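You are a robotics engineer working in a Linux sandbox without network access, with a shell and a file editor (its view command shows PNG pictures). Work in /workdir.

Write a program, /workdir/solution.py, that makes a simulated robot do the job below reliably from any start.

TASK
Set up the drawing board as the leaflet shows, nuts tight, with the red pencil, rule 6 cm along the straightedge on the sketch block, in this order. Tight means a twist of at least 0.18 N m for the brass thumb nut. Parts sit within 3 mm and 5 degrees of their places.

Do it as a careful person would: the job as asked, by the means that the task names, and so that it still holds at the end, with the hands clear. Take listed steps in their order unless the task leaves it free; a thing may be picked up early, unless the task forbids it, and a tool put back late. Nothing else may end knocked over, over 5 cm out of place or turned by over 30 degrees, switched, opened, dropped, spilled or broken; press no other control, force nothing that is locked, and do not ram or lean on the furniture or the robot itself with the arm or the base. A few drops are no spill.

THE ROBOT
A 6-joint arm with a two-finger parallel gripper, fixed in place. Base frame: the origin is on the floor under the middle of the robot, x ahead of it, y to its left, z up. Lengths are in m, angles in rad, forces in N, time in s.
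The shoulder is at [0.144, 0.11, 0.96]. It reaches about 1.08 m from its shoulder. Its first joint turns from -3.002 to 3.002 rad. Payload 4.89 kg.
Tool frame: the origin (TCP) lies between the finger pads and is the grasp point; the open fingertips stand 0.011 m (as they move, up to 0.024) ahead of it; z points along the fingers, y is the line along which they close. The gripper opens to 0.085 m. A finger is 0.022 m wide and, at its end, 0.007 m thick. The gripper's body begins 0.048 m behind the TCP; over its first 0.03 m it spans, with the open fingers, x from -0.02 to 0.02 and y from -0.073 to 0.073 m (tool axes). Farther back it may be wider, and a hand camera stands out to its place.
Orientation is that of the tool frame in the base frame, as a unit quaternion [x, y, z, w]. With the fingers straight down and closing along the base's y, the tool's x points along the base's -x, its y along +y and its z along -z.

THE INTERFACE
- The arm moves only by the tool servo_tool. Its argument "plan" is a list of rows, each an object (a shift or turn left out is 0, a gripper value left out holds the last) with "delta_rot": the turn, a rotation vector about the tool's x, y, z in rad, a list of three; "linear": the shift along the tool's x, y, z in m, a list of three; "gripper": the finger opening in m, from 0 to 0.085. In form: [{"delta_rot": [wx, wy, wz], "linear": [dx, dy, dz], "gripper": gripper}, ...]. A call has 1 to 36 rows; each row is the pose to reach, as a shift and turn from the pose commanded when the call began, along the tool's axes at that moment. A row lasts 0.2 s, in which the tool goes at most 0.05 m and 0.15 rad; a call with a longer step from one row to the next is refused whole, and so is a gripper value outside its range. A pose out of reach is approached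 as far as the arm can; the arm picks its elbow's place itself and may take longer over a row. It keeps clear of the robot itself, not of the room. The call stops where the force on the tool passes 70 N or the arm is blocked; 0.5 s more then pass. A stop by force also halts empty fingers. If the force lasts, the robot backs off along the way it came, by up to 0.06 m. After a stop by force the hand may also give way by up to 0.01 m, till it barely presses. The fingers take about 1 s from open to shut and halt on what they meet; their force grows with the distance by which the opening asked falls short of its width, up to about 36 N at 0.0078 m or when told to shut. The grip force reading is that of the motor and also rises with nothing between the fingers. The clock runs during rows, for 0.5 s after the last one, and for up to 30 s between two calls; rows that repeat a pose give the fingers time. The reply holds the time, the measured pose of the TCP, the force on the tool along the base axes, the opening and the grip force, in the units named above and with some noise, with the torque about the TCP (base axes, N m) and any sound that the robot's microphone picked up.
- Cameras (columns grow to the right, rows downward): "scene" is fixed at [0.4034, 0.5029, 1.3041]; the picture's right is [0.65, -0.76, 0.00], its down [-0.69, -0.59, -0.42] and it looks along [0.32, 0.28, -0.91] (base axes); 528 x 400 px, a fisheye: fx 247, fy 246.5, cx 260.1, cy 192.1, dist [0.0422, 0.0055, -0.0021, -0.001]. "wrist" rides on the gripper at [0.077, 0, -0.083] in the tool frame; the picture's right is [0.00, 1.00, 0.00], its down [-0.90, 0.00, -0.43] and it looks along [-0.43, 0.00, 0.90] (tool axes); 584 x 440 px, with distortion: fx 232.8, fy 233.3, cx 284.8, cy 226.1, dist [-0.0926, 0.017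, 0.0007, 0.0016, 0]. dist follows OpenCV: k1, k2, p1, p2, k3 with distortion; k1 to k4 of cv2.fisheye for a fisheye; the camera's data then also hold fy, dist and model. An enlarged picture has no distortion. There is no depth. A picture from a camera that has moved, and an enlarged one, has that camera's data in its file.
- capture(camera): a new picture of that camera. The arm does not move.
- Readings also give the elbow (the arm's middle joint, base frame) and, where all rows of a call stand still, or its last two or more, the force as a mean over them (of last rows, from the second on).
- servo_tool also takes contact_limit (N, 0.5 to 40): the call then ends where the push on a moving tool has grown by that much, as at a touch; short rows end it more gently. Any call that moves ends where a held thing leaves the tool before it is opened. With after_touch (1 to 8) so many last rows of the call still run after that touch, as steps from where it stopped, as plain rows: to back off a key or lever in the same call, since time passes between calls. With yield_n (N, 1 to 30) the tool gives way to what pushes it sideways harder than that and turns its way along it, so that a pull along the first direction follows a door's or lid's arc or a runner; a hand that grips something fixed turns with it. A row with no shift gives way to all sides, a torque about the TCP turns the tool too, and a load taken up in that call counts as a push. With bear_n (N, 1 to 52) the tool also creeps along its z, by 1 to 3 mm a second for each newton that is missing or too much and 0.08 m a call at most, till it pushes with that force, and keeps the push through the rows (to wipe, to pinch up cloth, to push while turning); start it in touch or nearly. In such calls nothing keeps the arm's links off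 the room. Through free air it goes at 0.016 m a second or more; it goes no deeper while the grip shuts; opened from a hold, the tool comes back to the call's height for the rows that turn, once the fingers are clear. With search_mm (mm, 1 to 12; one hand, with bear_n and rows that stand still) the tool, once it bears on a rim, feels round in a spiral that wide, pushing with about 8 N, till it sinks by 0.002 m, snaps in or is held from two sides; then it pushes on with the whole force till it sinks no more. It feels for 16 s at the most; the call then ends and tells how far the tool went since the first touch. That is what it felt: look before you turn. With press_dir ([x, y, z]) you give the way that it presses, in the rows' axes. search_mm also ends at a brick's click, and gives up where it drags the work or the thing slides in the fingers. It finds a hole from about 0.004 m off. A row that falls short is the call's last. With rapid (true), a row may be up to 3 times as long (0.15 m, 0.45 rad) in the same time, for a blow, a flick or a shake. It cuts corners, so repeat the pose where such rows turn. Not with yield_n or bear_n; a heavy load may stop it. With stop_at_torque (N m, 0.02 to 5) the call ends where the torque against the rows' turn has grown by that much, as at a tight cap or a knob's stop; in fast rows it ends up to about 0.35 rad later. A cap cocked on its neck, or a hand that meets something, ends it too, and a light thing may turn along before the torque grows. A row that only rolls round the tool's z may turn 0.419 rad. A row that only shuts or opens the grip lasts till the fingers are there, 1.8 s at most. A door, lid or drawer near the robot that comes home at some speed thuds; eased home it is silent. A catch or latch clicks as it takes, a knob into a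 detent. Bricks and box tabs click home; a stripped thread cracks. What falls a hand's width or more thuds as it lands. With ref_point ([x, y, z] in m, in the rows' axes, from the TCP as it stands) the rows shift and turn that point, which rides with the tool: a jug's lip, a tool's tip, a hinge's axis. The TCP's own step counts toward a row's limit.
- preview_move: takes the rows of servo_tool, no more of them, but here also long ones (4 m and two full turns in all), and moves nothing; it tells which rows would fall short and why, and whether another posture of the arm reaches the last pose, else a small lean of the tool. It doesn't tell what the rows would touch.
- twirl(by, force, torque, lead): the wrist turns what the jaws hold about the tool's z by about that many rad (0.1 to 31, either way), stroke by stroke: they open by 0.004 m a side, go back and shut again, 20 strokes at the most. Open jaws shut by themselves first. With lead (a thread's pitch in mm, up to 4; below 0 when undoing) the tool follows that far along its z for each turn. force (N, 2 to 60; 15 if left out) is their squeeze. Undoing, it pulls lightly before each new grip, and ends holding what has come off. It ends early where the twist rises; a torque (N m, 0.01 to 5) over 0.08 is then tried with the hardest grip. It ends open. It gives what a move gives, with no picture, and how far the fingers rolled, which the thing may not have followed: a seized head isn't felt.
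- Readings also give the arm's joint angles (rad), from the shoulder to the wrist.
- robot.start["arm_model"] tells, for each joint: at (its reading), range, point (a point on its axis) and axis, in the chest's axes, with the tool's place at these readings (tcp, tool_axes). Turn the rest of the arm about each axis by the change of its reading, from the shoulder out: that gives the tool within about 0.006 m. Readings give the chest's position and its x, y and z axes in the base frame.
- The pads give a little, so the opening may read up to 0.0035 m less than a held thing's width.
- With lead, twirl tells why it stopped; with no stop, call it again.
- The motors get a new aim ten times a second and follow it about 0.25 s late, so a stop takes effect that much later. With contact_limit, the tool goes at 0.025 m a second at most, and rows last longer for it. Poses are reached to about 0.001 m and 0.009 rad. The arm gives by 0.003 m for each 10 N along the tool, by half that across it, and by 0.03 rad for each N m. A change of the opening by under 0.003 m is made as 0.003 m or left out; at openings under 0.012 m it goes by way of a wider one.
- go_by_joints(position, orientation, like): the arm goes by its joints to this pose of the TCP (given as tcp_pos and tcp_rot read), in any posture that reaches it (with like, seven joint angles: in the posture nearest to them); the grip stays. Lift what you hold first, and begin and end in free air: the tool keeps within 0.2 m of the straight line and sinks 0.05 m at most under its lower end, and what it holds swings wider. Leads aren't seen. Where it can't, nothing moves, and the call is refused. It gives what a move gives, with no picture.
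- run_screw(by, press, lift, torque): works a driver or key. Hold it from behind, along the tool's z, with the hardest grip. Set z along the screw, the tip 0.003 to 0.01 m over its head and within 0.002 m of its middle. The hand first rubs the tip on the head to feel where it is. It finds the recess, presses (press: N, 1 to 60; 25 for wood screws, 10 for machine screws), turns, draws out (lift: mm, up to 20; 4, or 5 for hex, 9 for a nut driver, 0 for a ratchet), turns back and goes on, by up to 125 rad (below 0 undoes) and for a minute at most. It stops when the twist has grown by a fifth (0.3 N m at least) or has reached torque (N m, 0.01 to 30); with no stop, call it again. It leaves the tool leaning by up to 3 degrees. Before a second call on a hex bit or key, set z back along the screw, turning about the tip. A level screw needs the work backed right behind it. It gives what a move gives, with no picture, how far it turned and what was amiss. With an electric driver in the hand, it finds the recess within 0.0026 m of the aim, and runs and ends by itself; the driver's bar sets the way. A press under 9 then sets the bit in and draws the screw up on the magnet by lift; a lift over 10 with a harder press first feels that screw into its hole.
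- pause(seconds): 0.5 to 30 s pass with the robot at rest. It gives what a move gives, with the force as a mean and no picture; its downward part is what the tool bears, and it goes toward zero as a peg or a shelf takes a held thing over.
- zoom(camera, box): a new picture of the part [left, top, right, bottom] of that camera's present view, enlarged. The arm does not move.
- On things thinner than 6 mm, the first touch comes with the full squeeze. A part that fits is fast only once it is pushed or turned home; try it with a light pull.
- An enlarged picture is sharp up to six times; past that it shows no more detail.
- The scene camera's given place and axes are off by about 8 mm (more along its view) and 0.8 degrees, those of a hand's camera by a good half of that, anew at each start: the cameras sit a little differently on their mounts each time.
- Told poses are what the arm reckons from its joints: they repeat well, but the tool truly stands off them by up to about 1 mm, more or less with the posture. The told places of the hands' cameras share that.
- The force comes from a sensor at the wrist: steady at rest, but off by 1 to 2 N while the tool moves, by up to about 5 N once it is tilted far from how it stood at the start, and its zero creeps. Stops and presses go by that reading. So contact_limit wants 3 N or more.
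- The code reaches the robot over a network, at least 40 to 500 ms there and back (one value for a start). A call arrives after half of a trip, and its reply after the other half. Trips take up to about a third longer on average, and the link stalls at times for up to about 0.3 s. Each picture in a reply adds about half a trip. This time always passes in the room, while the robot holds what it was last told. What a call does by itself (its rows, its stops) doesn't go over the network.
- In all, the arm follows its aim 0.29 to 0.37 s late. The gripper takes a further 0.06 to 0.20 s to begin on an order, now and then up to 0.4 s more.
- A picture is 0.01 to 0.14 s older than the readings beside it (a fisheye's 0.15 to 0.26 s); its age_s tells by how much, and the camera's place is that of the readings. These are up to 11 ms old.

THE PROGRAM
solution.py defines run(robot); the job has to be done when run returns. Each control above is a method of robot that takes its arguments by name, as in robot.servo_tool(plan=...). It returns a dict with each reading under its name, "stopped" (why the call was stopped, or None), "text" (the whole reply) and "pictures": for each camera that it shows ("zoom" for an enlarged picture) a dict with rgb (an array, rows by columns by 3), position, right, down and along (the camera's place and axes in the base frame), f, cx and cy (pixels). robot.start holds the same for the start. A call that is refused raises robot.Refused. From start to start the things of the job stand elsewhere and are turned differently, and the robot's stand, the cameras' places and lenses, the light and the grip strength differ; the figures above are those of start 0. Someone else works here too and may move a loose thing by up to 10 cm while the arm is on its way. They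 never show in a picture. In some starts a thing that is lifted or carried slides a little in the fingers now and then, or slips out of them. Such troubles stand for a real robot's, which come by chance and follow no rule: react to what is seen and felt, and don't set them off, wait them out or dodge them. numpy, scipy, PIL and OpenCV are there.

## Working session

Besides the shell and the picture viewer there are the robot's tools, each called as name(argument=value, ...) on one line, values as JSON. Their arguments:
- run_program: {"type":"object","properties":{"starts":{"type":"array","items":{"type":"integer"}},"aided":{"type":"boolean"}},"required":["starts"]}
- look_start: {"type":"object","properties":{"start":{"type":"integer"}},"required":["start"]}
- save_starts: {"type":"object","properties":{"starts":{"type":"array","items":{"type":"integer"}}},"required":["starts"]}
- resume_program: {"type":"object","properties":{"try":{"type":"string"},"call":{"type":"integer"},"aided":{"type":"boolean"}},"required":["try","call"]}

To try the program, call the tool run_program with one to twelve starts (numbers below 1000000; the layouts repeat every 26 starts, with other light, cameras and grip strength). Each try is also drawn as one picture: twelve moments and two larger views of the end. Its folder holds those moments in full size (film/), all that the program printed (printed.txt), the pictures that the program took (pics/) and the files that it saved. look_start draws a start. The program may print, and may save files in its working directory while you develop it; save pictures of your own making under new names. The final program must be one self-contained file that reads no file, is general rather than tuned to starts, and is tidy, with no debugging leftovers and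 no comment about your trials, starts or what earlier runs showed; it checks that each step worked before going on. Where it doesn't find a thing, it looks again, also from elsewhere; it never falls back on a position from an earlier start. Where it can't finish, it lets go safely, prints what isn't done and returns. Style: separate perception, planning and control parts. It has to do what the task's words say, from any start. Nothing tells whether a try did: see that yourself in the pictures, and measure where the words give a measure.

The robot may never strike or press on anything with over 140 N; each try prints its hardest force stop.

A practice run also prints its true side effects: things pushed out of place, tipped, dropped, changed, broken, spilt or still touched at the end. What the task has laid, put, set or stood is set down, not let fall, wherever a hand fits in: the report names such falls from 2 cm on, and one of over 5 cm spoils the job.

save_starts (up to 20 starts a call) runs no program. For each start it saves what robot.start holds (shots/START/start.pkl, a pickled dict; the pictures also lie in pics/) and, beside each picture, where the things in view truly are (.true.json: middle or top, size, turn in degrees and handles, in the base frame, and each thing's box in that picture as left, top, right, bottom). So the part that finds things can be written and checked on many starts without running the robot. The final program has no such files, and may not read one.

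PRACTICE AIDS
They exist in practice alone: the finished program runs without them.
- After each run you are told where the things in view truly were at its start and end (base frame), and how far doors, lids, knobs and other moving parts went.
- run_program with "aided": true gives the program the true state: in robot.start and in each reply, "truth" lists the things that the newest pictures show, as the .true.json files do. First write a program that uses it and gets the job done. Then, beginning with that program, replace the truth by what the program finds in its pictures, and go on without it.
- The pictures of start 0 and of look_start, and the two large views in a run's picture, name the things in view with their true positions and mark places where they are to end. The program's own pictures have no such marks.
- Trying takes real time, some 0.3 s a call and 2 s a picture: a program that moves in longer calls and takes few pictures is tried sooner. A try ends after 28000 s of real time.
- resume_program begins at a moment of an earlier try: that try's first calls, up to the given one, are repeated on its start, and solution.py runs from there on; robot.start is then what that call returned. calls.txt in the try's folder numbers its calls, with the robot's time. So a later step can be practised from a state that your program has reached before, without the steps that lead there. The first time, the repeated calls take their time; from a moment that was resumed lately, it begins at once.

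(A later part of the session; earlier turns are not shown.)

```bash
cd /workdir; ls; wc -l src/*; cat build.py; cat src/a_head.py src/b_kit.py
```

```text
ana.py
ana1.py
ana2.py
ana3.py
build.py
devlib.py
exp.py
mont.py
off.py
pics
runs
shots
showlog.py
solution.py
src
start0
t1.py
t2.py
t3.py
t4.py
t5.py
t6.py
t7.py
t8.py
t9.py
tmp
   99 src/a_head.py
  202 src/b_kit.py
  502 src/c_see.py
  234 src/d_plan.py
  107 src/e_control.py
  406 src/f_job.py
   19 src/survey_arm.py
   78 src/z_dev.py
 1647 total
"""build.py            final program
build.py dev [code]    with logging
build.py resume TRY CALL code"""
import glob,sys,pickle,base64
def source(): return ''.join(open(f).read() for f in sorted(glob.glob('/workdir/src/[a-h]_*.py')))
if __name__=='__main__':
    s=source(); a=sys.argv[1:]
    if a:
        res=None; code=a[1] if len(a)>1 else 'job.run()'
        if a[0]=='resume':
            L=pickle.load(open(f'/workdir/runs/{a[1]}/log.pkl','rb')); d=[d for c,n,d in L['states'] if c==int(a[2])][0]
            d.update(arm_model=L['arm_model'],chest=L['chest']); res=base64.b64encode(pickle.dumps(d)).decode(); code=a[3]
        s+=open('/workdir/src/z_dev.py').read()+f'_RESUME = {res!r}\n_CODE = {code!r}\n'
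    open('/workdir/solution.py','w').write(s)
"""Sets up the drawing board as its leaflet shows and rules a line on the sketch block.

The parts of this file: geometry, perception (pictures to poses), planning (poses to
grasps and paths), control (moves and touches) and the job itself.
Lengths are in m, angles in rad, forces in N. A pose is a 4 x 4 matrix in the base frame.
"""
import collections
import functools
import itertools

import cv2
import numpy as np
from scipy.linalg import block_diag
from scipy.optimize import least_squares
from scipy.spatial import ConvexHull
from scipy.spatial.transform import Rotation

# ======================================================================================
# Geometry
# ======================================================================================

EX, EY, UP = np.eye(3)
FINGERS_DOWN = np.diag([-1.0, 1.0, -1.0])


class Trouble(Exception):
    """A step did not go as planned."""


def unit(v):
    v = np.asarray(v, float)
    return v / np.maximum(np.linalg.norm(v, axis=-1, keepdims=True), 1e-12)


def rot(vector):
    return Rotation.from_rotvec(np.array(vector, float)).as_matrix()


def rotvec(matrix):
    return Rotation.from_matrix(np.array(matrix)).as_rotvec()


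def wrap(angle):
    return (angle + np.pi) % (2 * np.pi) - np.pi


def angle_between(a, b):
    return float(np.arccos(np.clip(unit(a) @ unit(b), -1, 1)))


def swing(a, b):
    """The smallest turn that takes direction a to direction b."""
    axis = np.cross(a, b)
    if np.linalg.norm(axis) < 1e-9:
        axis = np.cross(a, EX if abs(unit(a)[0]) < 0.9 else EY)
    return rot(unit(axis) * angle_between(a, b))


def pose(position=(0, 0, 0), turn=None):
    T = np.eye(4)
    T[:3, 3] = position
    if turn is not None:
        T[:3, :3] = turn
    return T


def level_pose(position, yaw):
    return pose(position, rot(UP * yaw))


def inverse(T):
    return pose(-T[:3, :3].T @ T[:3, 3], T[:3, :3].T)


def apply(T, points):
    return np.asarray(points, float) @ T[:3, :3].T + T[:3, 3]


def shifted(T, by):
    return pose(T[:3, 3] + by, T[:3, :3])


def heading(T):
    return float(np.arctan2(T[1, 0], T[0, 0]))


def lean(T):
    """The angle between a thing's own z and the vertical."""
    return angle_between(T[:3, 2], UP)


def tool_turn(yaw, tilt=(0, 0, 0)):
    """Fingers down, turned by yaw about the vertical, then tilted by a level rotation vector."""
    return rot(tilt) @ rot(UP * yaw) @ FINGERS_DOWN


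def yaw_and_tilt(turn):
    tilt = swing(-UP, turn[:, 2])
    return heading(tilt.T @ turn @ FINGERS_DOWN), rotvec(tilt)


# ======================================================================================
# Shapes of the kit and of the hand
# ======================================================================================

def box(x, y, z):
    return np.array(list(itertools.product(x, y, z)), float)


def plus_minus(half, middle=0.0):
    return middle - half, middle + half


def turned(*profile, at=(0, 0), sides=32):
    """Corners of a round body, from pairs of height and radius."""
    angles = np.arange(sides) * 2 * np.pi / sides
    return np.array([(at[0] + r * np.cos(a), at[1] + r * np.sin(a), z) for z, r in profile for a in angles])


class Piece:
    """A convex body of one colour, or a flat mark that faces up (1) or down (-1)."""

    def __init__(self, corners, colour=None, facing=0):
        self.corners, self.colour, self.facing = corners, colour, facing
        self.low, self.high = corners.min(0), corners.max(0)

    def planes(self):
        return np.unique(ConvexHull(self.corners).equations.round(6), axis=0)

    def distance(self, points):
        """How far points lie outside; never too much, and below zero within."""
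        return (points @ self.planes[:, :3].T + self.planes[:, 3]).max(-1)

    def hides(self, points, eye):
        """Whether the body stands between each point and an eye."""
        start = points @ self.planes[:, :3].T + self.planes[:, 3] + 0.0003
        slope = (eye - points) @ self.planes[:, :3].T + 1e-12
        crossing = -start / slope
        return np.where(slope < 0, crossing, 0).max(1).clip(0) < np.where(slope > 0, crossing, 1).min(1)

    def skin(self, spacing):
        """Points all over the surface."""
        points = []
        for a, b, c in self.corners[ConvexHull(self.corners).simplices]:
            n = int(max(np.linalg.norm(e) for e in (a - b, b - c, c - a)) / spacing) + 1
            i, j = np.array([(i, j) for i in range(n + 1) for j in range(n + 1 - i)]).T / n
            points.append(a + np.outer(i, b - a) + np.outer(j, c - a))
        points = np.vstack([self.corners] + points)
        _, first = np.unique((points / spacing).round(), axis=0, return_index=True)
        return points[np.union1d(first, np.arange(len(self.corners)))]


class Shape:
    """A kind of thing. The first piece is the one by which it is found.

    A round thing has its axis along z; a flat one is long in y and gripped across x.
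    width: what the fingers read on it; face: where the pads can bear, as a box in its middle
    plane; holds: pairs of a point to grip at and how far the fingertips pass it.
    """

    def __init__(self, name, pieces, count=1, is_round=False, width=None, face=None, holds=()):
        self.name, self.pieces, self.count, self.is_round = name, pieces, count, is_round
        self.width, self.holds = width, holds
        self.solids = [piece for piece in pieces if not piece.facing]
        self.corners = np.vstack([piece.corners for piece in pieces])
        self.middle = (pieces[0].low + pieces[0].high) / 2
        if face is not None:
            self.face = box([0], *(np.arange(low, high + 1e-6, 0.001) for low, high in face))

    def skin(self):
        return np.vstack([piece.skin(0.008) for piece in self.solids])


class Thing:
    """A shape at a pose."""

    def __init__(self, shape, at):
        self.shape, self.at = shape, at

    @property
    def middle(self):
        return apply(self.at, self.shape.middle)

    @property
    def corners(self):
        return apply(self.at, self.shape.corners)

    @property
    def skin(self):
        return apply(self.at, self.shape.skin)

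    def moved(self, by):
        return Thing(self.shape, by @ self.at)

    def distance(self, points, within=0.03):
        """How near the nearest of these points comes, up to a bound."""
        local = apply(inverse(self.at), points)
        low, high = local.min(0), local.max(0)
        least = within
        for piece in self.shape.solids:
            if np.all(low < piece.high + least) and np.all(high > piece.low - least):
                near = local[np.all((local > piece.low - least) & (local < piece.high + least), axis=1)]
                if len(near):
                    least = min(least, piece.distance(near).min())
        return least


def mark(radius, height, colour, at=(0, 0), facing=1):
    return Piece(turned((height, radius), at=at), colour, facing)


LUG_OFFSET, RING_RADIUS = 0.103, 0.0093
STUD_X, STUD_OFFSET, STUD_HEIGHT = 0.105, 0.055, 0.027
BOARD_HEIGHT, MAT_HEIGHT, PAPER_HEIGHT, SPINE_HEIGHT, LUG_HEIGHT = 0.020, 0.009, 0.005, 0.016, 0.010
PLATE_HALF_WIDTH, PIN_LENGTH, HOLDER_HEIGHT, HOLDER_BOTTOM = 0.022, 0.0245, 0.055, (0.1, 0, 0.004)
SIDES = (1, -1)

BOARD = Shape('drawing board', [
    Piece(box((-0.09, 0.13), plus_minus(0.125), (-BOARD_HEIGHT, 0))),
    *(mark(RING_RADIUS, 0, 'red', (0, s * LUG_OFFSET)) for s in SIDES),
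    *(mark(0.0037, 0, 'dark', (x, s * LUG_OFFSET)) for x in (-0.03, 0.03, 0.06) for s in SIDES),
    *(Piece(turned((0, 0.0029), (STUD_HEIGHT - 0.001, 0.0029), (STUD_HEIGHT, 0.002), at=(STUD_X, s * STUD_OFFSET),
                   sides=16), 'brass') for s in SIDES)])

BLOCK = Shape('sketch block', [
    Piece(box(plus_minus(0.012), plus_minus(0.08), (0, SPINE_HEIGHT)), 'blue'),
    Piece(box((-0.158, -0.012), plus_minus(0.08), (0, PAPER_HEIGHT)), 'white')],
    width=0.024, face=(plus_minus(0.08), (0.006, SPINE_HEIGHT)),
    holds=[((0, y, 0.012), bite) for y in (0, 0.03, -0.03, 0.06, -0.06) for bite in (0.0045, 0, -0.005)])

STRAIGHTEDGE = Shape('straightedge', [
    Piece(box(plus_minus(0.007), plus_minus(0.06), (0.003, 0.02)), 'warm'),
    Piece(box(plus_minus(PLATE_HALF_WIDTH), plus_minus(0.09), (0, 0.003)), 'grey'),
    *(Piece(box(plus_minus(0.013), plus_minus(0.013, s * LUG_OFFSET), (0, LUG_HEIGHT)), 'grey') for s in SIDES),
    *(mark(0.0036, LUG_HEIGHT, 'dark', (0, s * LUG_OFFSET)) for s in SIDES)],
    width=0.014, face=(plus_minus(0.06), (0.004, 0.02)),
    holds=[((0, y, 0.012), bite) for y in (0, 0.03, -0.03) for bite in (0.006, 0.001, -0.004)])

NUT = Shape('thumb nut', [
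    Piece(turned((0.0035, 0.0127), (0.015, 0.0127)), 'brass'),
    Piece(turned((0, 0.0084), (0.0035, 0.0084)), 'brass'),
    mark(0.0033, 0.015, 'dark'), mark(0.0033, 0, 'dark', facing=-1)],
    count=2, is_round=True, width=0.026, face=((0, 0), (0.004, 0.015)),
    holds=[((0, 0, 0.009), bite) for bite in (0.005, 0.008, 0.002)])

PEG = Shape('peg', [
    Piece(turned((PIN_LENGTH, 0.0068), (0.0436, 0.0072), (0.0447, 0.0065)), 'brass'),
    Piece(turned((0.0007, 0.0028), (PIN_LENGTH, 0.0028), sides=16), 'brass')],
    count=2, is_round=True, width=0.015, face=((0, 0), (0.031, 0.043)),
    holds=[((0, 0, z), bite) for z in (0.037, 0.033) for bite in (0.008, 0.003, -0.002)])

PENCIL = Shape('red pencil', [
    Piece(turned((0.012, 0.0053), (0.125, 0.0053), sides=12), 'red'),
    Piece(turned((0, 0.0003), (0.012, 0.0045), sides=12), 'other'),
    Piece(turned((0.125, 0.0056), (0.131, 0.0045), (0.145, 0.004), sides=12), 'other')],
    is_round=True, width=0.011, face=((0, 0), (0.02, 0.12)),
    holds=[((0, 0, 0.102), 0.019), ((0, 0, 0.11), 0.019), ((0, 0, 0.085), 0.008), ((0, 0, 0.075), -0.004)])

KIT = Shape('kit board', [
    Piece(box(plus_minus(0.015), plus_minus(0.055), (0, 0.028)), 'beech'),
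    Piece(box(plus_minus(0.022, HOLDER_BOTTOM[0]), plus_minus(0.022), (0, HOLDER_HEIGHT)), 'beech'),
    Piece(box((-0.14, 0.18), (-0.08, 0.58), (-MAT_HEIGHT, 0))),
    *(Piece(box(plus_minus(0.027, 0.142), plus_minus(0.006, 0.22 + s * 0.072), (0, 0.008))) for s in SIDES)])

TABLE = Shape('table with the leaflet', [
    Piece(box((-0.6, 0.6), (-0.6, 1.2), (-0.05, -MAT_HEIGHT))),
    Piece(np.vstack([box((0.195, 0.4), (0.005, 0.54), [-MAT_HEIGHT]), box((0.39, 0.4), (0.005, 0.54), [0.26])]))])


def fingertip(opening):
    """How far the fingertips stand ahead of the TCP."""
    return np.sqrt(0.0567 ** 2 - (opening / 2 - 0.0055) ** 2) - 0.0325


def finger_pieces(opening):
    tip, gap = fingertip(opening), opening / 2
    pieces = []
    for s in SIDES:
        def slab(half, inner, outer, z):
            return box(plus_minus(half), (s * inner, s * outer), [z])
        knuckle = slab(0.019, gap + 0.003, gap + 0.033, tip - 0.048)
        pieces += [Piece(np.vstack([slab(0.011, gap, gap + 0.008, tip), slab(0.011, gap, gap + 0.014, tip - 0.02),
                                    slab(0.011, gap, gap + 0.014, tip - 0.038)])),
                   Piece(np.vstack([slab(0.019, gap + 0.005, gap + 0.022, tip - 0.032), knuckle])),
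                   Piece(np.vstack([knuckle, slab(0.019, 0.005, 0.07, -0.06), slab(0.019, 0.005, 0.07, -0.078)]))]
    return pieces


HAND_BODY = [Piece(box(plus_minus(0.02), plus_minus(0.04), (-0.08, -0.048))),
             Piece(turned((-0.066, 0.03), (-0.09, 0.04), (-0.15, 0.042), (-0.29, 0.06), sides=12)),
             Piece(box((-0.057, 0), plus_minus(0.02), (-0.12, -0.073))),
             Piece(box((0.03, 0.103), plus_minus(0.03), (-0.125, -0.074)))]


@functools.cache
def hand_skin(opening):
    """Points all over the hand, in the tool frame."""
    fingers = [piece.skin(0.004 if k % 3 == 0 else 0.008) for k, piece in enumerate(finger_pieces(opening))]
    return np.vstack(fingers + [piece.skin(0.012) for piece in HAND_BODY])
```

```bash
cd /workdir; cat src/c_see.py
```

```text
# ======================================================================================
# Perception
# ======================================================================================

BEECH = np.exp([0.28, 0, -0.42])
COLOURS = {
    'brass': lambda r, g, b: 2 * g - r - b - 0.40,
    'red': lambda r, g, b: np.minimum(r - g - 0.45, r + b - 2 * g - 0.15),
    'blue': lambda r, g, b: b - r - 0.15,
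    'grey': lambda r, g, b: b - r + 0.22,
    'warm': lambda r, g, b: r - b - 0.30,
    'white': lambda r, g, b: np.minimum(b - r + 0.2, g - np.percentile(g, 95) + 0.6),
    'beech': lambda r, g, b: r - b - 0.57,
}


class Eye:
    """How the wrist camera differs from what is told of it: its seat and its colour cast."""

    def __init__(self):
        self.seat = np.eye(4)
        self.gains = np.ones(3)


class View:
    """One picture of the wrist camera, with the hand as it stood."""

    def __init__(self, picture, eye, tool, opening):
        self.rgb, self.eye, self.tool, self.opening = picture['rgb'], eye, tool, opening
        left, _, right = np.linalg.svd(np.array([picture[k] for k in ('right', 'down', 'along')]).T)
        self.told = pose(picture['position'], left @ right)
        self.focal = np.array([picture['f'], picture.get('fy', picture['f'])])
        self.middle = np.array([picture['cx'], picture['cy']]) - 0.5
        self.distortion = np.array(picture.get('dist', np.zeros(5)), float)
        self.size = np.array(self.rgb.shape[1::-1])
        self.shades = {}

    @property
    def pose(self):
        return self.told @ self.eye.seat

    def flat(self, points):
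        """Points of the room on the plane one unit ahead of the camera."""
        q = apply(inverse(self.pose), points)
        return q[..., :2] / np.maximum(q[..., 2:], 0.005)

    def bend(self, flat):
        k1, k2, p1, p2, k3 = self.distortion
        flat = flat / np.maximum(1, np.linalg.norm(flat, axis=-1, keepdims=True) / 3)
        x, y = flat[..., 0], flat[..., 1]
        r2 = x * x + y * y
        scale = 1 + r2 * (k1 + r2 * (k2 + r2 * k3))
        bent = np.stack([x * scale + 2 * p1 * x * y + p2 * (r2 + 2 * x * x),
                         y * scale + 2 * p2 * x * y + p1 * (r2 + 2 * y * y)], -1)
        return bent * self.focal + self.middle

    def unbend(self, pixels):
        flat = (np.asarray(pixels, float) - self.middle) / self.focal
        for _ in range(12 if self.distortion.any() else 0):
            flat = flat + (pixels - self.bend(flat)) / self.focal
        return flat

    def project(self, points):
        return self.bend(self.flat(points))

    def rays(self, flat):
        return unit(np.concatenate([flat, np.ones_like(flat[..., :1])], -1)) @ self.pose[:3, :3].T

    def on_level(self, flat, height):
        rays, origin = self.rays(flat), self.pose[:3, 3]
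        return origin + rays * (height - origin[2]) / np.minimum(rays[..., 2:], -0.05)

    def frames(self, pixels, border=0):
        return np.all((pixels >= border) & (pixels <= self.size - 1 - border), axis=-1)

    def smooth(self):
        return cv2.GaussianBlur(self.rgb.astype(np.float32), (0, 0), 1.0)

    def shade(self, colour):
        """A map that is above zero where the picture has this colour."""
        key = colour, tuple(self.eye.gains)
        if key not in self.shades:
            r, g, b = np.moveaxis(np.log((self.smooth + 3) * self.eye.gains.astype(np.float32)), -1, 0)
            self.shades[key] = COLOURS[colour](r, g, b).astype(np.float32)
        return self.shades[key]

    def fingers(self):
        """The pixels that the hand covers."""
        covered = np.zeros(self.rgb.shape[:2], np.uint8)
        for piece in finger_pieces(self.opening):
            flat = self.flat(apply(self.tool, piece.corners))
            loop = flat[cv2.convexHull(flat.astype(np.float32), returnPoints=False)[:, 0]]
            loop = np.linspace(loop, np.roll(loop, -1, 0), 8, endpoint=False, axis=1).reshape(-1, 2)
            cv2.fillPoly(covered, [self.bend(loop).round().astype(np.int32)], 1)
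        return covered > 0

    def shows(self, pixels):
        """Whether these pixels are in the picture and free of the hand."""
        u, v = np.clip(pixels.round().astype(int), 0, self.size - 1).T
        return self.frames(pixels, 3) & ~self.fingers[v, u]


def read_at(image, pixels):
    return cv2.remap(image, pixels.astype(np.float32), None, cv2.INTER_LINEAR, borderMode=cv2.BORDER_REPLICATE)


def outlines(mask, least=8):
    found, _ = cv2.findContours(mask.astype(np.uint8), cv2.RETR_EXTERNAL, cv2.CHAIN_APPROX_NONE)
    return [c[:, 0].astype(float) for c in found if len(c) >= least]


def fit_circle(points):
    """The middle, radius and scatter of a circle through points on a level."""
    mean = points[:, :2].mean(0)
    p = points[:, :2] - mean
    s = np.linalg.lstsq(np.c_[2 * p, np.ones(len(p))], (p ** 2).sum(1), rcond=None)[0]
    radii = np.linalg.norm(p - s[:2], axis=1)
    return mean + s[:2], radii.mean(), radii.std()


def ring_outlines(view):
    """Outlines of the round red marks on wood."""
    wood = view.shade('warm') > 0
    rings = []
    for outline in outlines(view.shade('red') > 0, 12):
        flat = view.unbend(outline)
        _, radius, scatter = fit_circle(view.on_level(flat, view.pose[2, 3] - 1))
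        around = 1.6 * outline - 0.6 * outline.mean(0)
        if scatter < 0.16 * radius and view.frames(outline, 2).all():
            if read_at(wood.astype(np.float32), around[None]).mean() > 0.7:
                rings.append(flat)
    return rings


def ring_pair(view):
    """The outlines of the board's two red rings and the height that their spacing implies."""
    best, least = None, 0.35
    for pair in itertools.combinations(ring_outlines(view), 2):
        (a, size_a, _), (b, size_b, _) = (fit_circle(view.on_level(o, view.pose[2, 3] - 1)) for o in pair)
        drop = 2 * LUG_OFFSET / np.linalg.norm(a - b)
        misfit = max(abs(size * drop / RING_RADIUS - 1) for size in (size_a, size_b))
        if misfit < least:
            best, least = (pair, view.pose[2, 3] - drop), misfit
    return best


def calibrate(eye, views):
    """Finds the camera's seat from views of the rings. Gives the rings' middles and the misfit."""
    pairs = [(view, ring_pair(view)) for view in views]
    pairs = [(view, *found) for view, found in pairs if found]
    if len(pairs) < 4:
        raise Trouble('the red rings are in too few pictures')

    def middles(view, pair, height):
        return np.array([fit_circle(view.on_level(o, height))[0] for o in pair])

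    first = middles(*pairs[0])
    pairs = [(view, pair if (middles(view, pair, h)[0] - first.mean(0)) @ (first[0] - first[1]) > 0
              else pair[::-1], h) for view, pair, h in pairs]

    def misfit(x):
        eye.seat = pose(x[:3], rot(x[3:6]))
        along = LUG_OFFSET * np.array([np.cos(x[9]), np.sin(x[9])])
        errors = [middles(view, pair, x[8]) - [x[6:8] + along, x[6:8] - along] for view, pair, _ in pairs]
        return np.r_[np.ravel(errors) / 0.0002, x[:3] / 0.005, x[3:6] / 0.015]

    across = first[0] - first[1]
    guess = np.r_[np.zeros(6), first.mean(0), pairs[0][2], np.arctan2(across[1], across[0])]
    x = least_squares(misfit, guess, x_scale=0.001, loss='soft_l1', f_scale=2).x
    scatter = 0.0002 * np.sqrt(np.mean(misfit(x)[:-6] ** 2))
    return level_pose(x[6:9], x[9] - np.pi / 2), scatter


def balance(eye, views, board):
    """Takes the colour cast from the bare middle of the board."""
    spots = apply(board, box(np.linspace(-0.06, 0.06, 8), np.linspace(-0.07, 0.07, 8), [0]))
    colour = np.median(np.vstack([read_at(view.smooth, view.project(spots)[None])[0] for view in views]), 0) + 3
    eye.gains = BEECH * colour[1] / colour


def silhouette(view, pieces, at, spacing=5):
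    """Points on the outline that pieces of one colour would have, and its normals in the picture."""
    loops = []
    for piece in pieces:
        corners = apply(at, piece.corners)
        flat = view.flat(corners)
        order = cv2.convexHull(flat.astype(np.float32), returnPoints=False)[:, 0]
        edges = np.roll(flat[order], -1, 0) - flat[order]
        loops.append((corners[order], flat[order], edges, unit(edges[:, ::-1] * (1, -1))))
    points, normals = [], []
    for k, (corners, _, edges, outward) in enumerate(loops):
        ends = np.r_[0, np.cumsum(np.linalg.norm(edges, axis=1) + 1e-9)]
        count = int(np.clip(ends[-1] * view.focal[0] / spacing, 12, 160))
        index = np.interp((np.arange(count) + 0.5) * ends[-1] / count, ends, np.arange(len(ends)))
        edge, part = index.astype(int), (index % 1)[:, None]
        on_loop = corners[edge] * (1 - part) + corners[(edge + 1) % len(corners)] * part
        beyond = view.flat(on_loop) + outward[edge] / view.focal[0]
        free = np.ones(count, bool)
        for _, flat, _, other in loops[:k] + loops[k + 1:]:
            free &= (beyond @ other.T - (flat * other).sum(1)).max(1) > 0
        points.append(on_loop[free])
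        normals.append(outward[edge][free])
    return np.vstack(points), np.vstack(normals)


def edge_offsets(view, colour, pixels, normals, reach):
    """How many pixels along each normal the colour ends; not a number where it does not.

    'dark' is darker than what lies beyond, and 'other' is any colour but that beyond.
    """
    steps = np.linspace(-1, 1, 25) * reach[:, None]
    line = pixels[:, None] + steps[..., None] * normals[:, None]
    if colour in COLOURS:
        shade = read_at(view.shade(colour), line)
    else:
        logs = np.log(read_at(view.smooth, line) + 5)
        shade = -logs[..., 1] if colour == 'dark' else np.linalg.norm(logs - logs[:, -1:], axis=2)
        low, high = shade.min(1, keepdims=True), shade.max(1, keepdims=True)
        shade = shade - np.maximum((low + high) / 2, low + 0.2)
    inner, outer = shade[:, :-1], shade[:, 1:]
    crossings = steps[:, :-1] + np.diff(steps) * inner / np.maximum(inner - outer, 1e-6)
    crossings[(inner <= 0) | (outer > 0)] = 1e4
    offsets = crossings[np.arange(len(pixels)), np.abs(crossings).argmin(1)]
    found = offsets < 1e3
    steps = np.where(found, offsets, 0)[:, None] + np.arange(-3.5, 4)
    profile = read_at(view.smooth, pixels[:, None] + steps[..., None] * normals[:, None])
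    slope = (np.diff(profile, axis=1) ** 2).sum(2) + 1e-3
    return np.where(found, offsets + slope @ np.arange(-3, 4) / slope.sum(1), np.nan)


def hidden(points, eye, things):
    """Whether any of the things stands between each point and an eye."""
    covered = np.zeros(len(points), bool)
    for thing in things:
        local, seat = apply(inverse(thing.at), points), apply(inverse(thing.at), eye)
        low, high = np.minimum(local.min(0), seat), np.maximum(local.max(0), seat)
        for piece in thing.shape.solids:
            if np.all(piece.low < high) and np.all(piece.high > low):
                covered |= piece.hides(local, seat)
    return covered


def outline_gaps(views, thing, reach, others):
    """For points of a thing's outlines: place, outward direction, gap to the edge seen, size of a pixel."""
    rows = [np.zeros((0, 8))]
    for view, colour in itertools.product(views, dict.fromkeys(p.colour for p in thing.shape.pieces if p.colour)):
        eye = view.pose[:3, 3]
        slant = unit(eye - thing.middle) @ thing.at[:3, 2]
        pieces = [p for p in thing.shape.pieces if p.colour == colour and (not p.facing or p.facing * slant > 0.3)]
        if not pieces:
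            continue
        points, normals = silhouette(view, pieces, thing.at)
        shown = view.shows(view.project(points))
        if shown.any():
            shown &= ~hidden(points, eye, [thing, *others])
        if not shown.any():
            continue
        points, normals = points[shown], normals[shown]
        flat = view.flat(points)
        pixels = view.bend(flat)
        outward = unit(np.c_[normals, -(normals * flat).sum(1)] @ view.pose[:3, :3].T)
        pixel = 1e-4 / np.maximum(((view.project(points + 1e-4 * outward) - pixels) * normals).sum(1), 1e-3)
        span = reach if colour in COLOURS else min(reach, 0.003)
        offsets = edge_offsets(view, colour, pixels, normals, np.maximum(span / pixel, 3))
        rows.append(np.c_[points, outward, offsets * pixel, pixel])
    rows = np.vstack(rows)
    return rows[:, :3], rows[:, 3:6], rows[:, 6], rows[:, 7]


def support(views, thing, others=()):
    """The share of a thing's outlines that lies on edges of its colours."""
    _, _, gaps, pixel = outline_gaps(views, thing, 0.001, others)
    return float(np.nansum(np.exp(-0.5 * (gaps / (0.0004 + 0.7 * pixel)) ** 2)) / max(len(gaps), 15))


def fit(views, guess, others=(), reach=0.006, shift=0.02, turn=0.5, axes=np.eye(3)):
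    """Moves a thing till its outlines lie on the edges seen. Gives it and its support.

    shift and turn tell how far the guess may be off, along and about the given axes.
    """
    thing = Thing(guess.shape, guess.at)
    doubt = np.r_[np.broadcast_to(shift, 3), np.broadcast_to(turn, 3), 0.0003]
    prior = block_diag(axes.T, axes.T, 1) / doubt[:, None]
    for stage in np.repeat(np.geomspace(reach, 0.001, 4), 2):
        points, outward, gaps, pixel = outline_gaps(views, thing, stage, others)
        seen = np.isfinite(gaps)
        if seen.sum() < 6:
            return thing, 0.0
        points, outward, gaps, pixel = points[seen], outward[seen], gaps[seen], pixel[seen]
        middle = thing.middle
        slopes = np.c_[outward, np.cross(points - middle, outward), np.ones(len(gaps))]
        gone = np.r_[middle - guess.middle, rotvec(thing.at[:3, :3] @ guess.at[:3, :3].T), 0]
        step = np.zeros(7)
        for _ in range(3):
            outlying = np.hypot(1, (gaps - slopes @ step) / (0.3 * stage + 0.3 * pixel))
            weights = 1 / (0.0008 + pixel) / outlying ** 1.5
            step = np.linalg.lstsq(np.vstack([slopes * weights[:, None], prior]),
                                   np.r_[gaps * weights, -prior @ gone], rcond=None)[0]
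        thing.at = pose(middle + step[:3], rot(step[3:6])) @ shifted(thing.at, -middle)
    return thing, support(views, thing, others)


def patches(view, colour, height, length, width):
    """The middle and the two ends, as rays, of each patch of a colour that is about so long and wide."""
    mask = (view.shade(colour) > 0) & ~view.fingers
    mask = cv2.morphologyEx(mask.astype(np.uint8), cv2.MORPH_OPEN, np.ones((3, 3), np.uint8))
    count, labels, stats, _ = cv2.connectedComponentsWithStats(mask, connectivity=4)
    found = []
    for k in np.flatnonzero((stats[:count, 4] > 15) & (stats[:count, 4] < 0.1 * mask.size)):
        spots = view.on_level(view.unbend(np.argwhere(labels == k)[:, ::-1]), height)
        spread, directions = np.linalg.eigh(np.cov(spots[:, :2].T))
        across, along = np.sqrt(12 * np.maximum(spread, 0))
        if length[0] < along < length[1] and width[0] < across < width[1]:
            found.append((spots.mean(0), np.r_[directions[:, 1], 0]))
    return found


def sightings(views, colour, heights, length, width, slack):
    """Places where two views agree on such a patch, the best agreed first, each with the way it lies."""
    seen = [[(view.pose[:3, 3], unit(spot - view.pose[:3, 3]), way)
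             for spot, way in patches(view, colour, heights[0] + 0.02, length, width)] for view in views]
    found = []
    for one, other in itertools.combinations(seen, 2):
        for (a, ray_a, way), (b, ray_b, _) in itertools.product(one, other):
            if angle_between(ray_a, ray_b) > 0.2:
                s, t = np.linalg.lstsq(np.c_[ray_a, -ray_b], b - a, rcond=None)[0]
                near_a, near_b = a + s * ray_a, b + t * ray_b
                if np.linalg.norm(near_a - near_b) < slack and heights[0] < near_a[2] < heights[1]:
                    found.append(((near_a + near_b) / 2, way))
    groups = []
    while found:
        spots = np.array([spot for spot, _ in found])
        near = np.linalg.norm(spots[:, None] - spots, axis=2) < 2 * slack
        best = near.sum(1).argmax()
        groups.append((np.median(spots[near[best]], 0), found[best][1]))
        found = [f for f, taken in zip(found, near[best]) if not taken]
    return groups


def attitudes(shape, way):
    """The turns in which a thing may be found, the likeliest first."""
    if not shape.is_round:
        return [rot(UP * (np.arctan2(way[1], way[0]) + s * np.pi / 2)) for s in SIDES]
    if shape is PENCIL:
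        return [np.eye(3), swing(UP, way), swing(UP, -way)]
    around = [rot(UP * a) @ way for a in np.arange(6) * np.pi / 3]
    tilts = (0.7, 1.5, 2.4) if shape is NUT else (1.45,)
    return [np.eye(3), rot(EX * np.pi)] + [rot(np.cross(UP, side) * tilt) for tilt in tilts for side in around]


def identify(views, shapes, spot, way, others, enough):
    """The thing of one of these shapes that best explains what is seen at a spot, and its support."""
    best = None, 0.0
    for rank, turns in enumerate(itertools.zip_longest(*(attitudes(shape, way) for shape in shapes))):
        for shape, turn in zip(shapes, turns):
            for slide in () if turn is None else (0, 0.02) if shape is PENCIL else (0,):
                guess = Thing(shape, pose(spot - turn @ (shape.middle + UP * slide), turn))
                thing, share = fit(views, guess, others, 0.006 if shape in (NUT, PEG) else 0.014,
                                   turn=0.5 if shape.is_round else (0.001, 0.001, 0.3) if shape is KIT else 0.2)
                upside_down = lean(thing.at) > 2
                if share > best[1] + (0.08 if upside_down else 0.02 if rank else 0) and not (
                        upside_down and shape is PENCIL):
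                    best = thing, share
        if best[1] > enough:
            break
    return best


def showing(views, point, others=(), most=4):
    """The views that have a free sight of a point, the nearest first."""
    point = np.array([point])
    free = [v for v in views if v.shows(v.project(point))[0] and not hidden(point, v.pose[:3, 3], others)[0]]
    return sorted(free, key=lambda v: np.linalg.norm(point - v.pose[:3, 3]) / v.focal[0])[:most]


SURE = 0.52
SIGNS = [((KIT,), (0.08, 0.16), (0.02, 0.07), 0.012),
         ((BLOCK,), (0.08, 0.2), (0.012, 0.05), 0.015),
         ((STRAIGHTEDGE,), (0.07, 0.16), (0.007, 0.035), 0.012),
         ((PENCIL,), (0.03, 0.2), (0.005, 0.025), 0.008),
         ((NUT, PEG), (0.009, 0.065), (0.007, 0.04), 0.005)]


class Scene:
    """Where the things are believed to be."""

    def __init__(self, board):
        self.things = [Thing(BOARD, board)]
        self.fitted = []

    def all(self, *shapes):
        return [thing for thing in self.things if thing.shape in shapes]

    def one(self, shape):
        if not self.all(shape):
            raise Trouble(f'the {shape.name} is not to be seen')
        return self.all(shape)[0]

    def without(self, *things):
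        return [thing for thing in self.things if thing not in things]

    @property
    def board(self):
        return self.things[0].at

    @property
    def table_height(self):
        return self.board[2, 3] - BOARD_HEIGHT - MAT_HEIGHT

    def move_board(self, to):
        by = to @ inverse(self.board)
        for thing in self.things[:1] + self.fitted:
            thing.at = by @ thing.at

    def track_board(self, views, held=()):
        """Follows small shifts of the board. Tells whether the views show it there."""
        board, share = fit(views, self.things[0], [*self.things[1:], *held], 0.004,
                           (0.002, 0.002, 0.0001), (0.0002, 0.0002, 0.01))
        if share > 0.35:
            self.move_board(level_pose(board.at[:3, 3], heading(board.at)))
        return share > 0.35

    def settle(self, thing):
        """Corrects a pose by what a thing rests on: the holder's bottom, or a level floor."""
        at = thing.at
        if thing.shape is PENCIL:
            bottom = apply(self.one(KIT).at, HOLDER_BOTTOM)
            if lean(at) < 0.1 and np.linalg.norm(at[:2, 3] - bottom[:2]) < 0.01:
                thing.at = shifted(at, at[:3, 2] * (bottom[2] - at[2, 3]))
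        elif lean(at) < (0.17 if thing.shape is NUT else 0.04):
            turn = rot(UP * heading(at))
            foot = thing.middle - turn @ thing.shape.middle
            floor = self.floor_under(foot + 0.003 * UP, thing)
            thing.at = pose(np.r_[foot[:2], floor if abs(floor - foot[2]) < 0.002 else foot[2]], turn)

    def floor_under(self, point, thing=None):
        """The height of what lies under a point."""
        column = np.array([(point[0], point[1], z) for z in np.arange(self.table_height, point[2], 0.00025)])
        top = self.table_height
        for other in self.without(thing) if len(column) else ():
            for piece in other.shape.solids:
                inside = piece.distance(apply(inverse(other.at), column)) <= 0
                top = max([top, *column[inside, 2]])
        return top

    def update(self, views, kinds):
        """Brings the things of these kinds up to date. Gives the spots that want a closer look."""
        doubts = []
        for shapes, length, width, slack in (sign for sign in SIGNS if set(sign[0]) & set(kinds)):
            before = [thing for thing in self.all(*shapes) if thing not in self.fitted]
            self.things = self.without(*before)
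            unseen = [old for old in before if not self.confirm(views, old)]
            heights = self.table_height - 0.003, self.table_height + 0.12
            for spot, way in sightings(views, shapes[0].pieces[0].colour, heights, length, width, slack):
                missing = [shape for shape in shapes if len(self.all(shape)) < shape.count]
                if missing and all(np.linalg.norm(spot - known.middle) > 0.016 for known in self.all(*shapes)):
                    thing, share = identify(showing(views, spot), missing, spot, way, self.things, 0.62)
                    if not self.admit(thing, share) and share > 0.2:
                        doubts.append((share, spot, shapes))
            for old in unseen:
                if len(showing(views, old.middle, self.things)) < 2 and len(self.all(old.shape)) < old.shape.count:
                    self.things.append(old)
        return [(spot, shapes) for _, spot, shapes in sorted(doubts, key=lambda d: -d[0])]

    def lacks(self, shapes):
        return any(len(self.all(shape)) < shape.count for shape in shapes)

    def confirm(self, views, old):
        """Keeps a thing if the views show it where it was."""
        near = showing(views, old.middle)
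        thing, share = fit(near, old, self.things, 0.004, 0.003, 0.01 if old.shape is KIT else 0.1)
        if len(near) < 2 or share < 0.4:
            return False
        if np.linalg.norm(thing.corners - old.corners, axis=1).max() > 0.004:
            old.at = thing.at
        self.things.append(old)
        return True

    def admit(self, thing, share):
        """Adds a thing that is well seen, lies above the table and is not one already known."""
        if share < SURE or not -0.006 < thing.corners[:, 2].min() - self.table_height < 0.07:
            return False
        if thing.shape in (NUT, PEG) and any(other.distance(thing.skin) < -0.002 for other in self.all(NUT, PEG)):
            return False
        self.things.append(thing)
        return True


def line_length(view, edge):
    """The length of the longest unbroken stroke on the paper beside an edge, which runs along y."""
    along, across = np.arange(-0.055, 0.055, 0.00025), np.arange(-0.0045, -0.0004, 0.0002)
    spots = apply(edge, box(across, along, [0])).reshape(len(across), len(along), 3)
    light = np.log(read_at(view.smooth, view.project(spots))[..., 1] + 3)
    light -= np.median(light[:4], axis=0)
    darker = (np.median(light[:, np.abs(along) > 0.042], axis=1, keepdims=True) - light).max(0)
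    marked = darker > max(0.08, 0.4 * np.percentile(darker, 70))
    marked = cv2.morphologyEx(marked[None].astype(np.uint8), cv2.MORPH_CLOSE, np.ones((1, 3), np.uint8))[0]
    return 0.00025 * max(len(list(run)) * bool(on) for on, run in itertools.groupby(marked))
```

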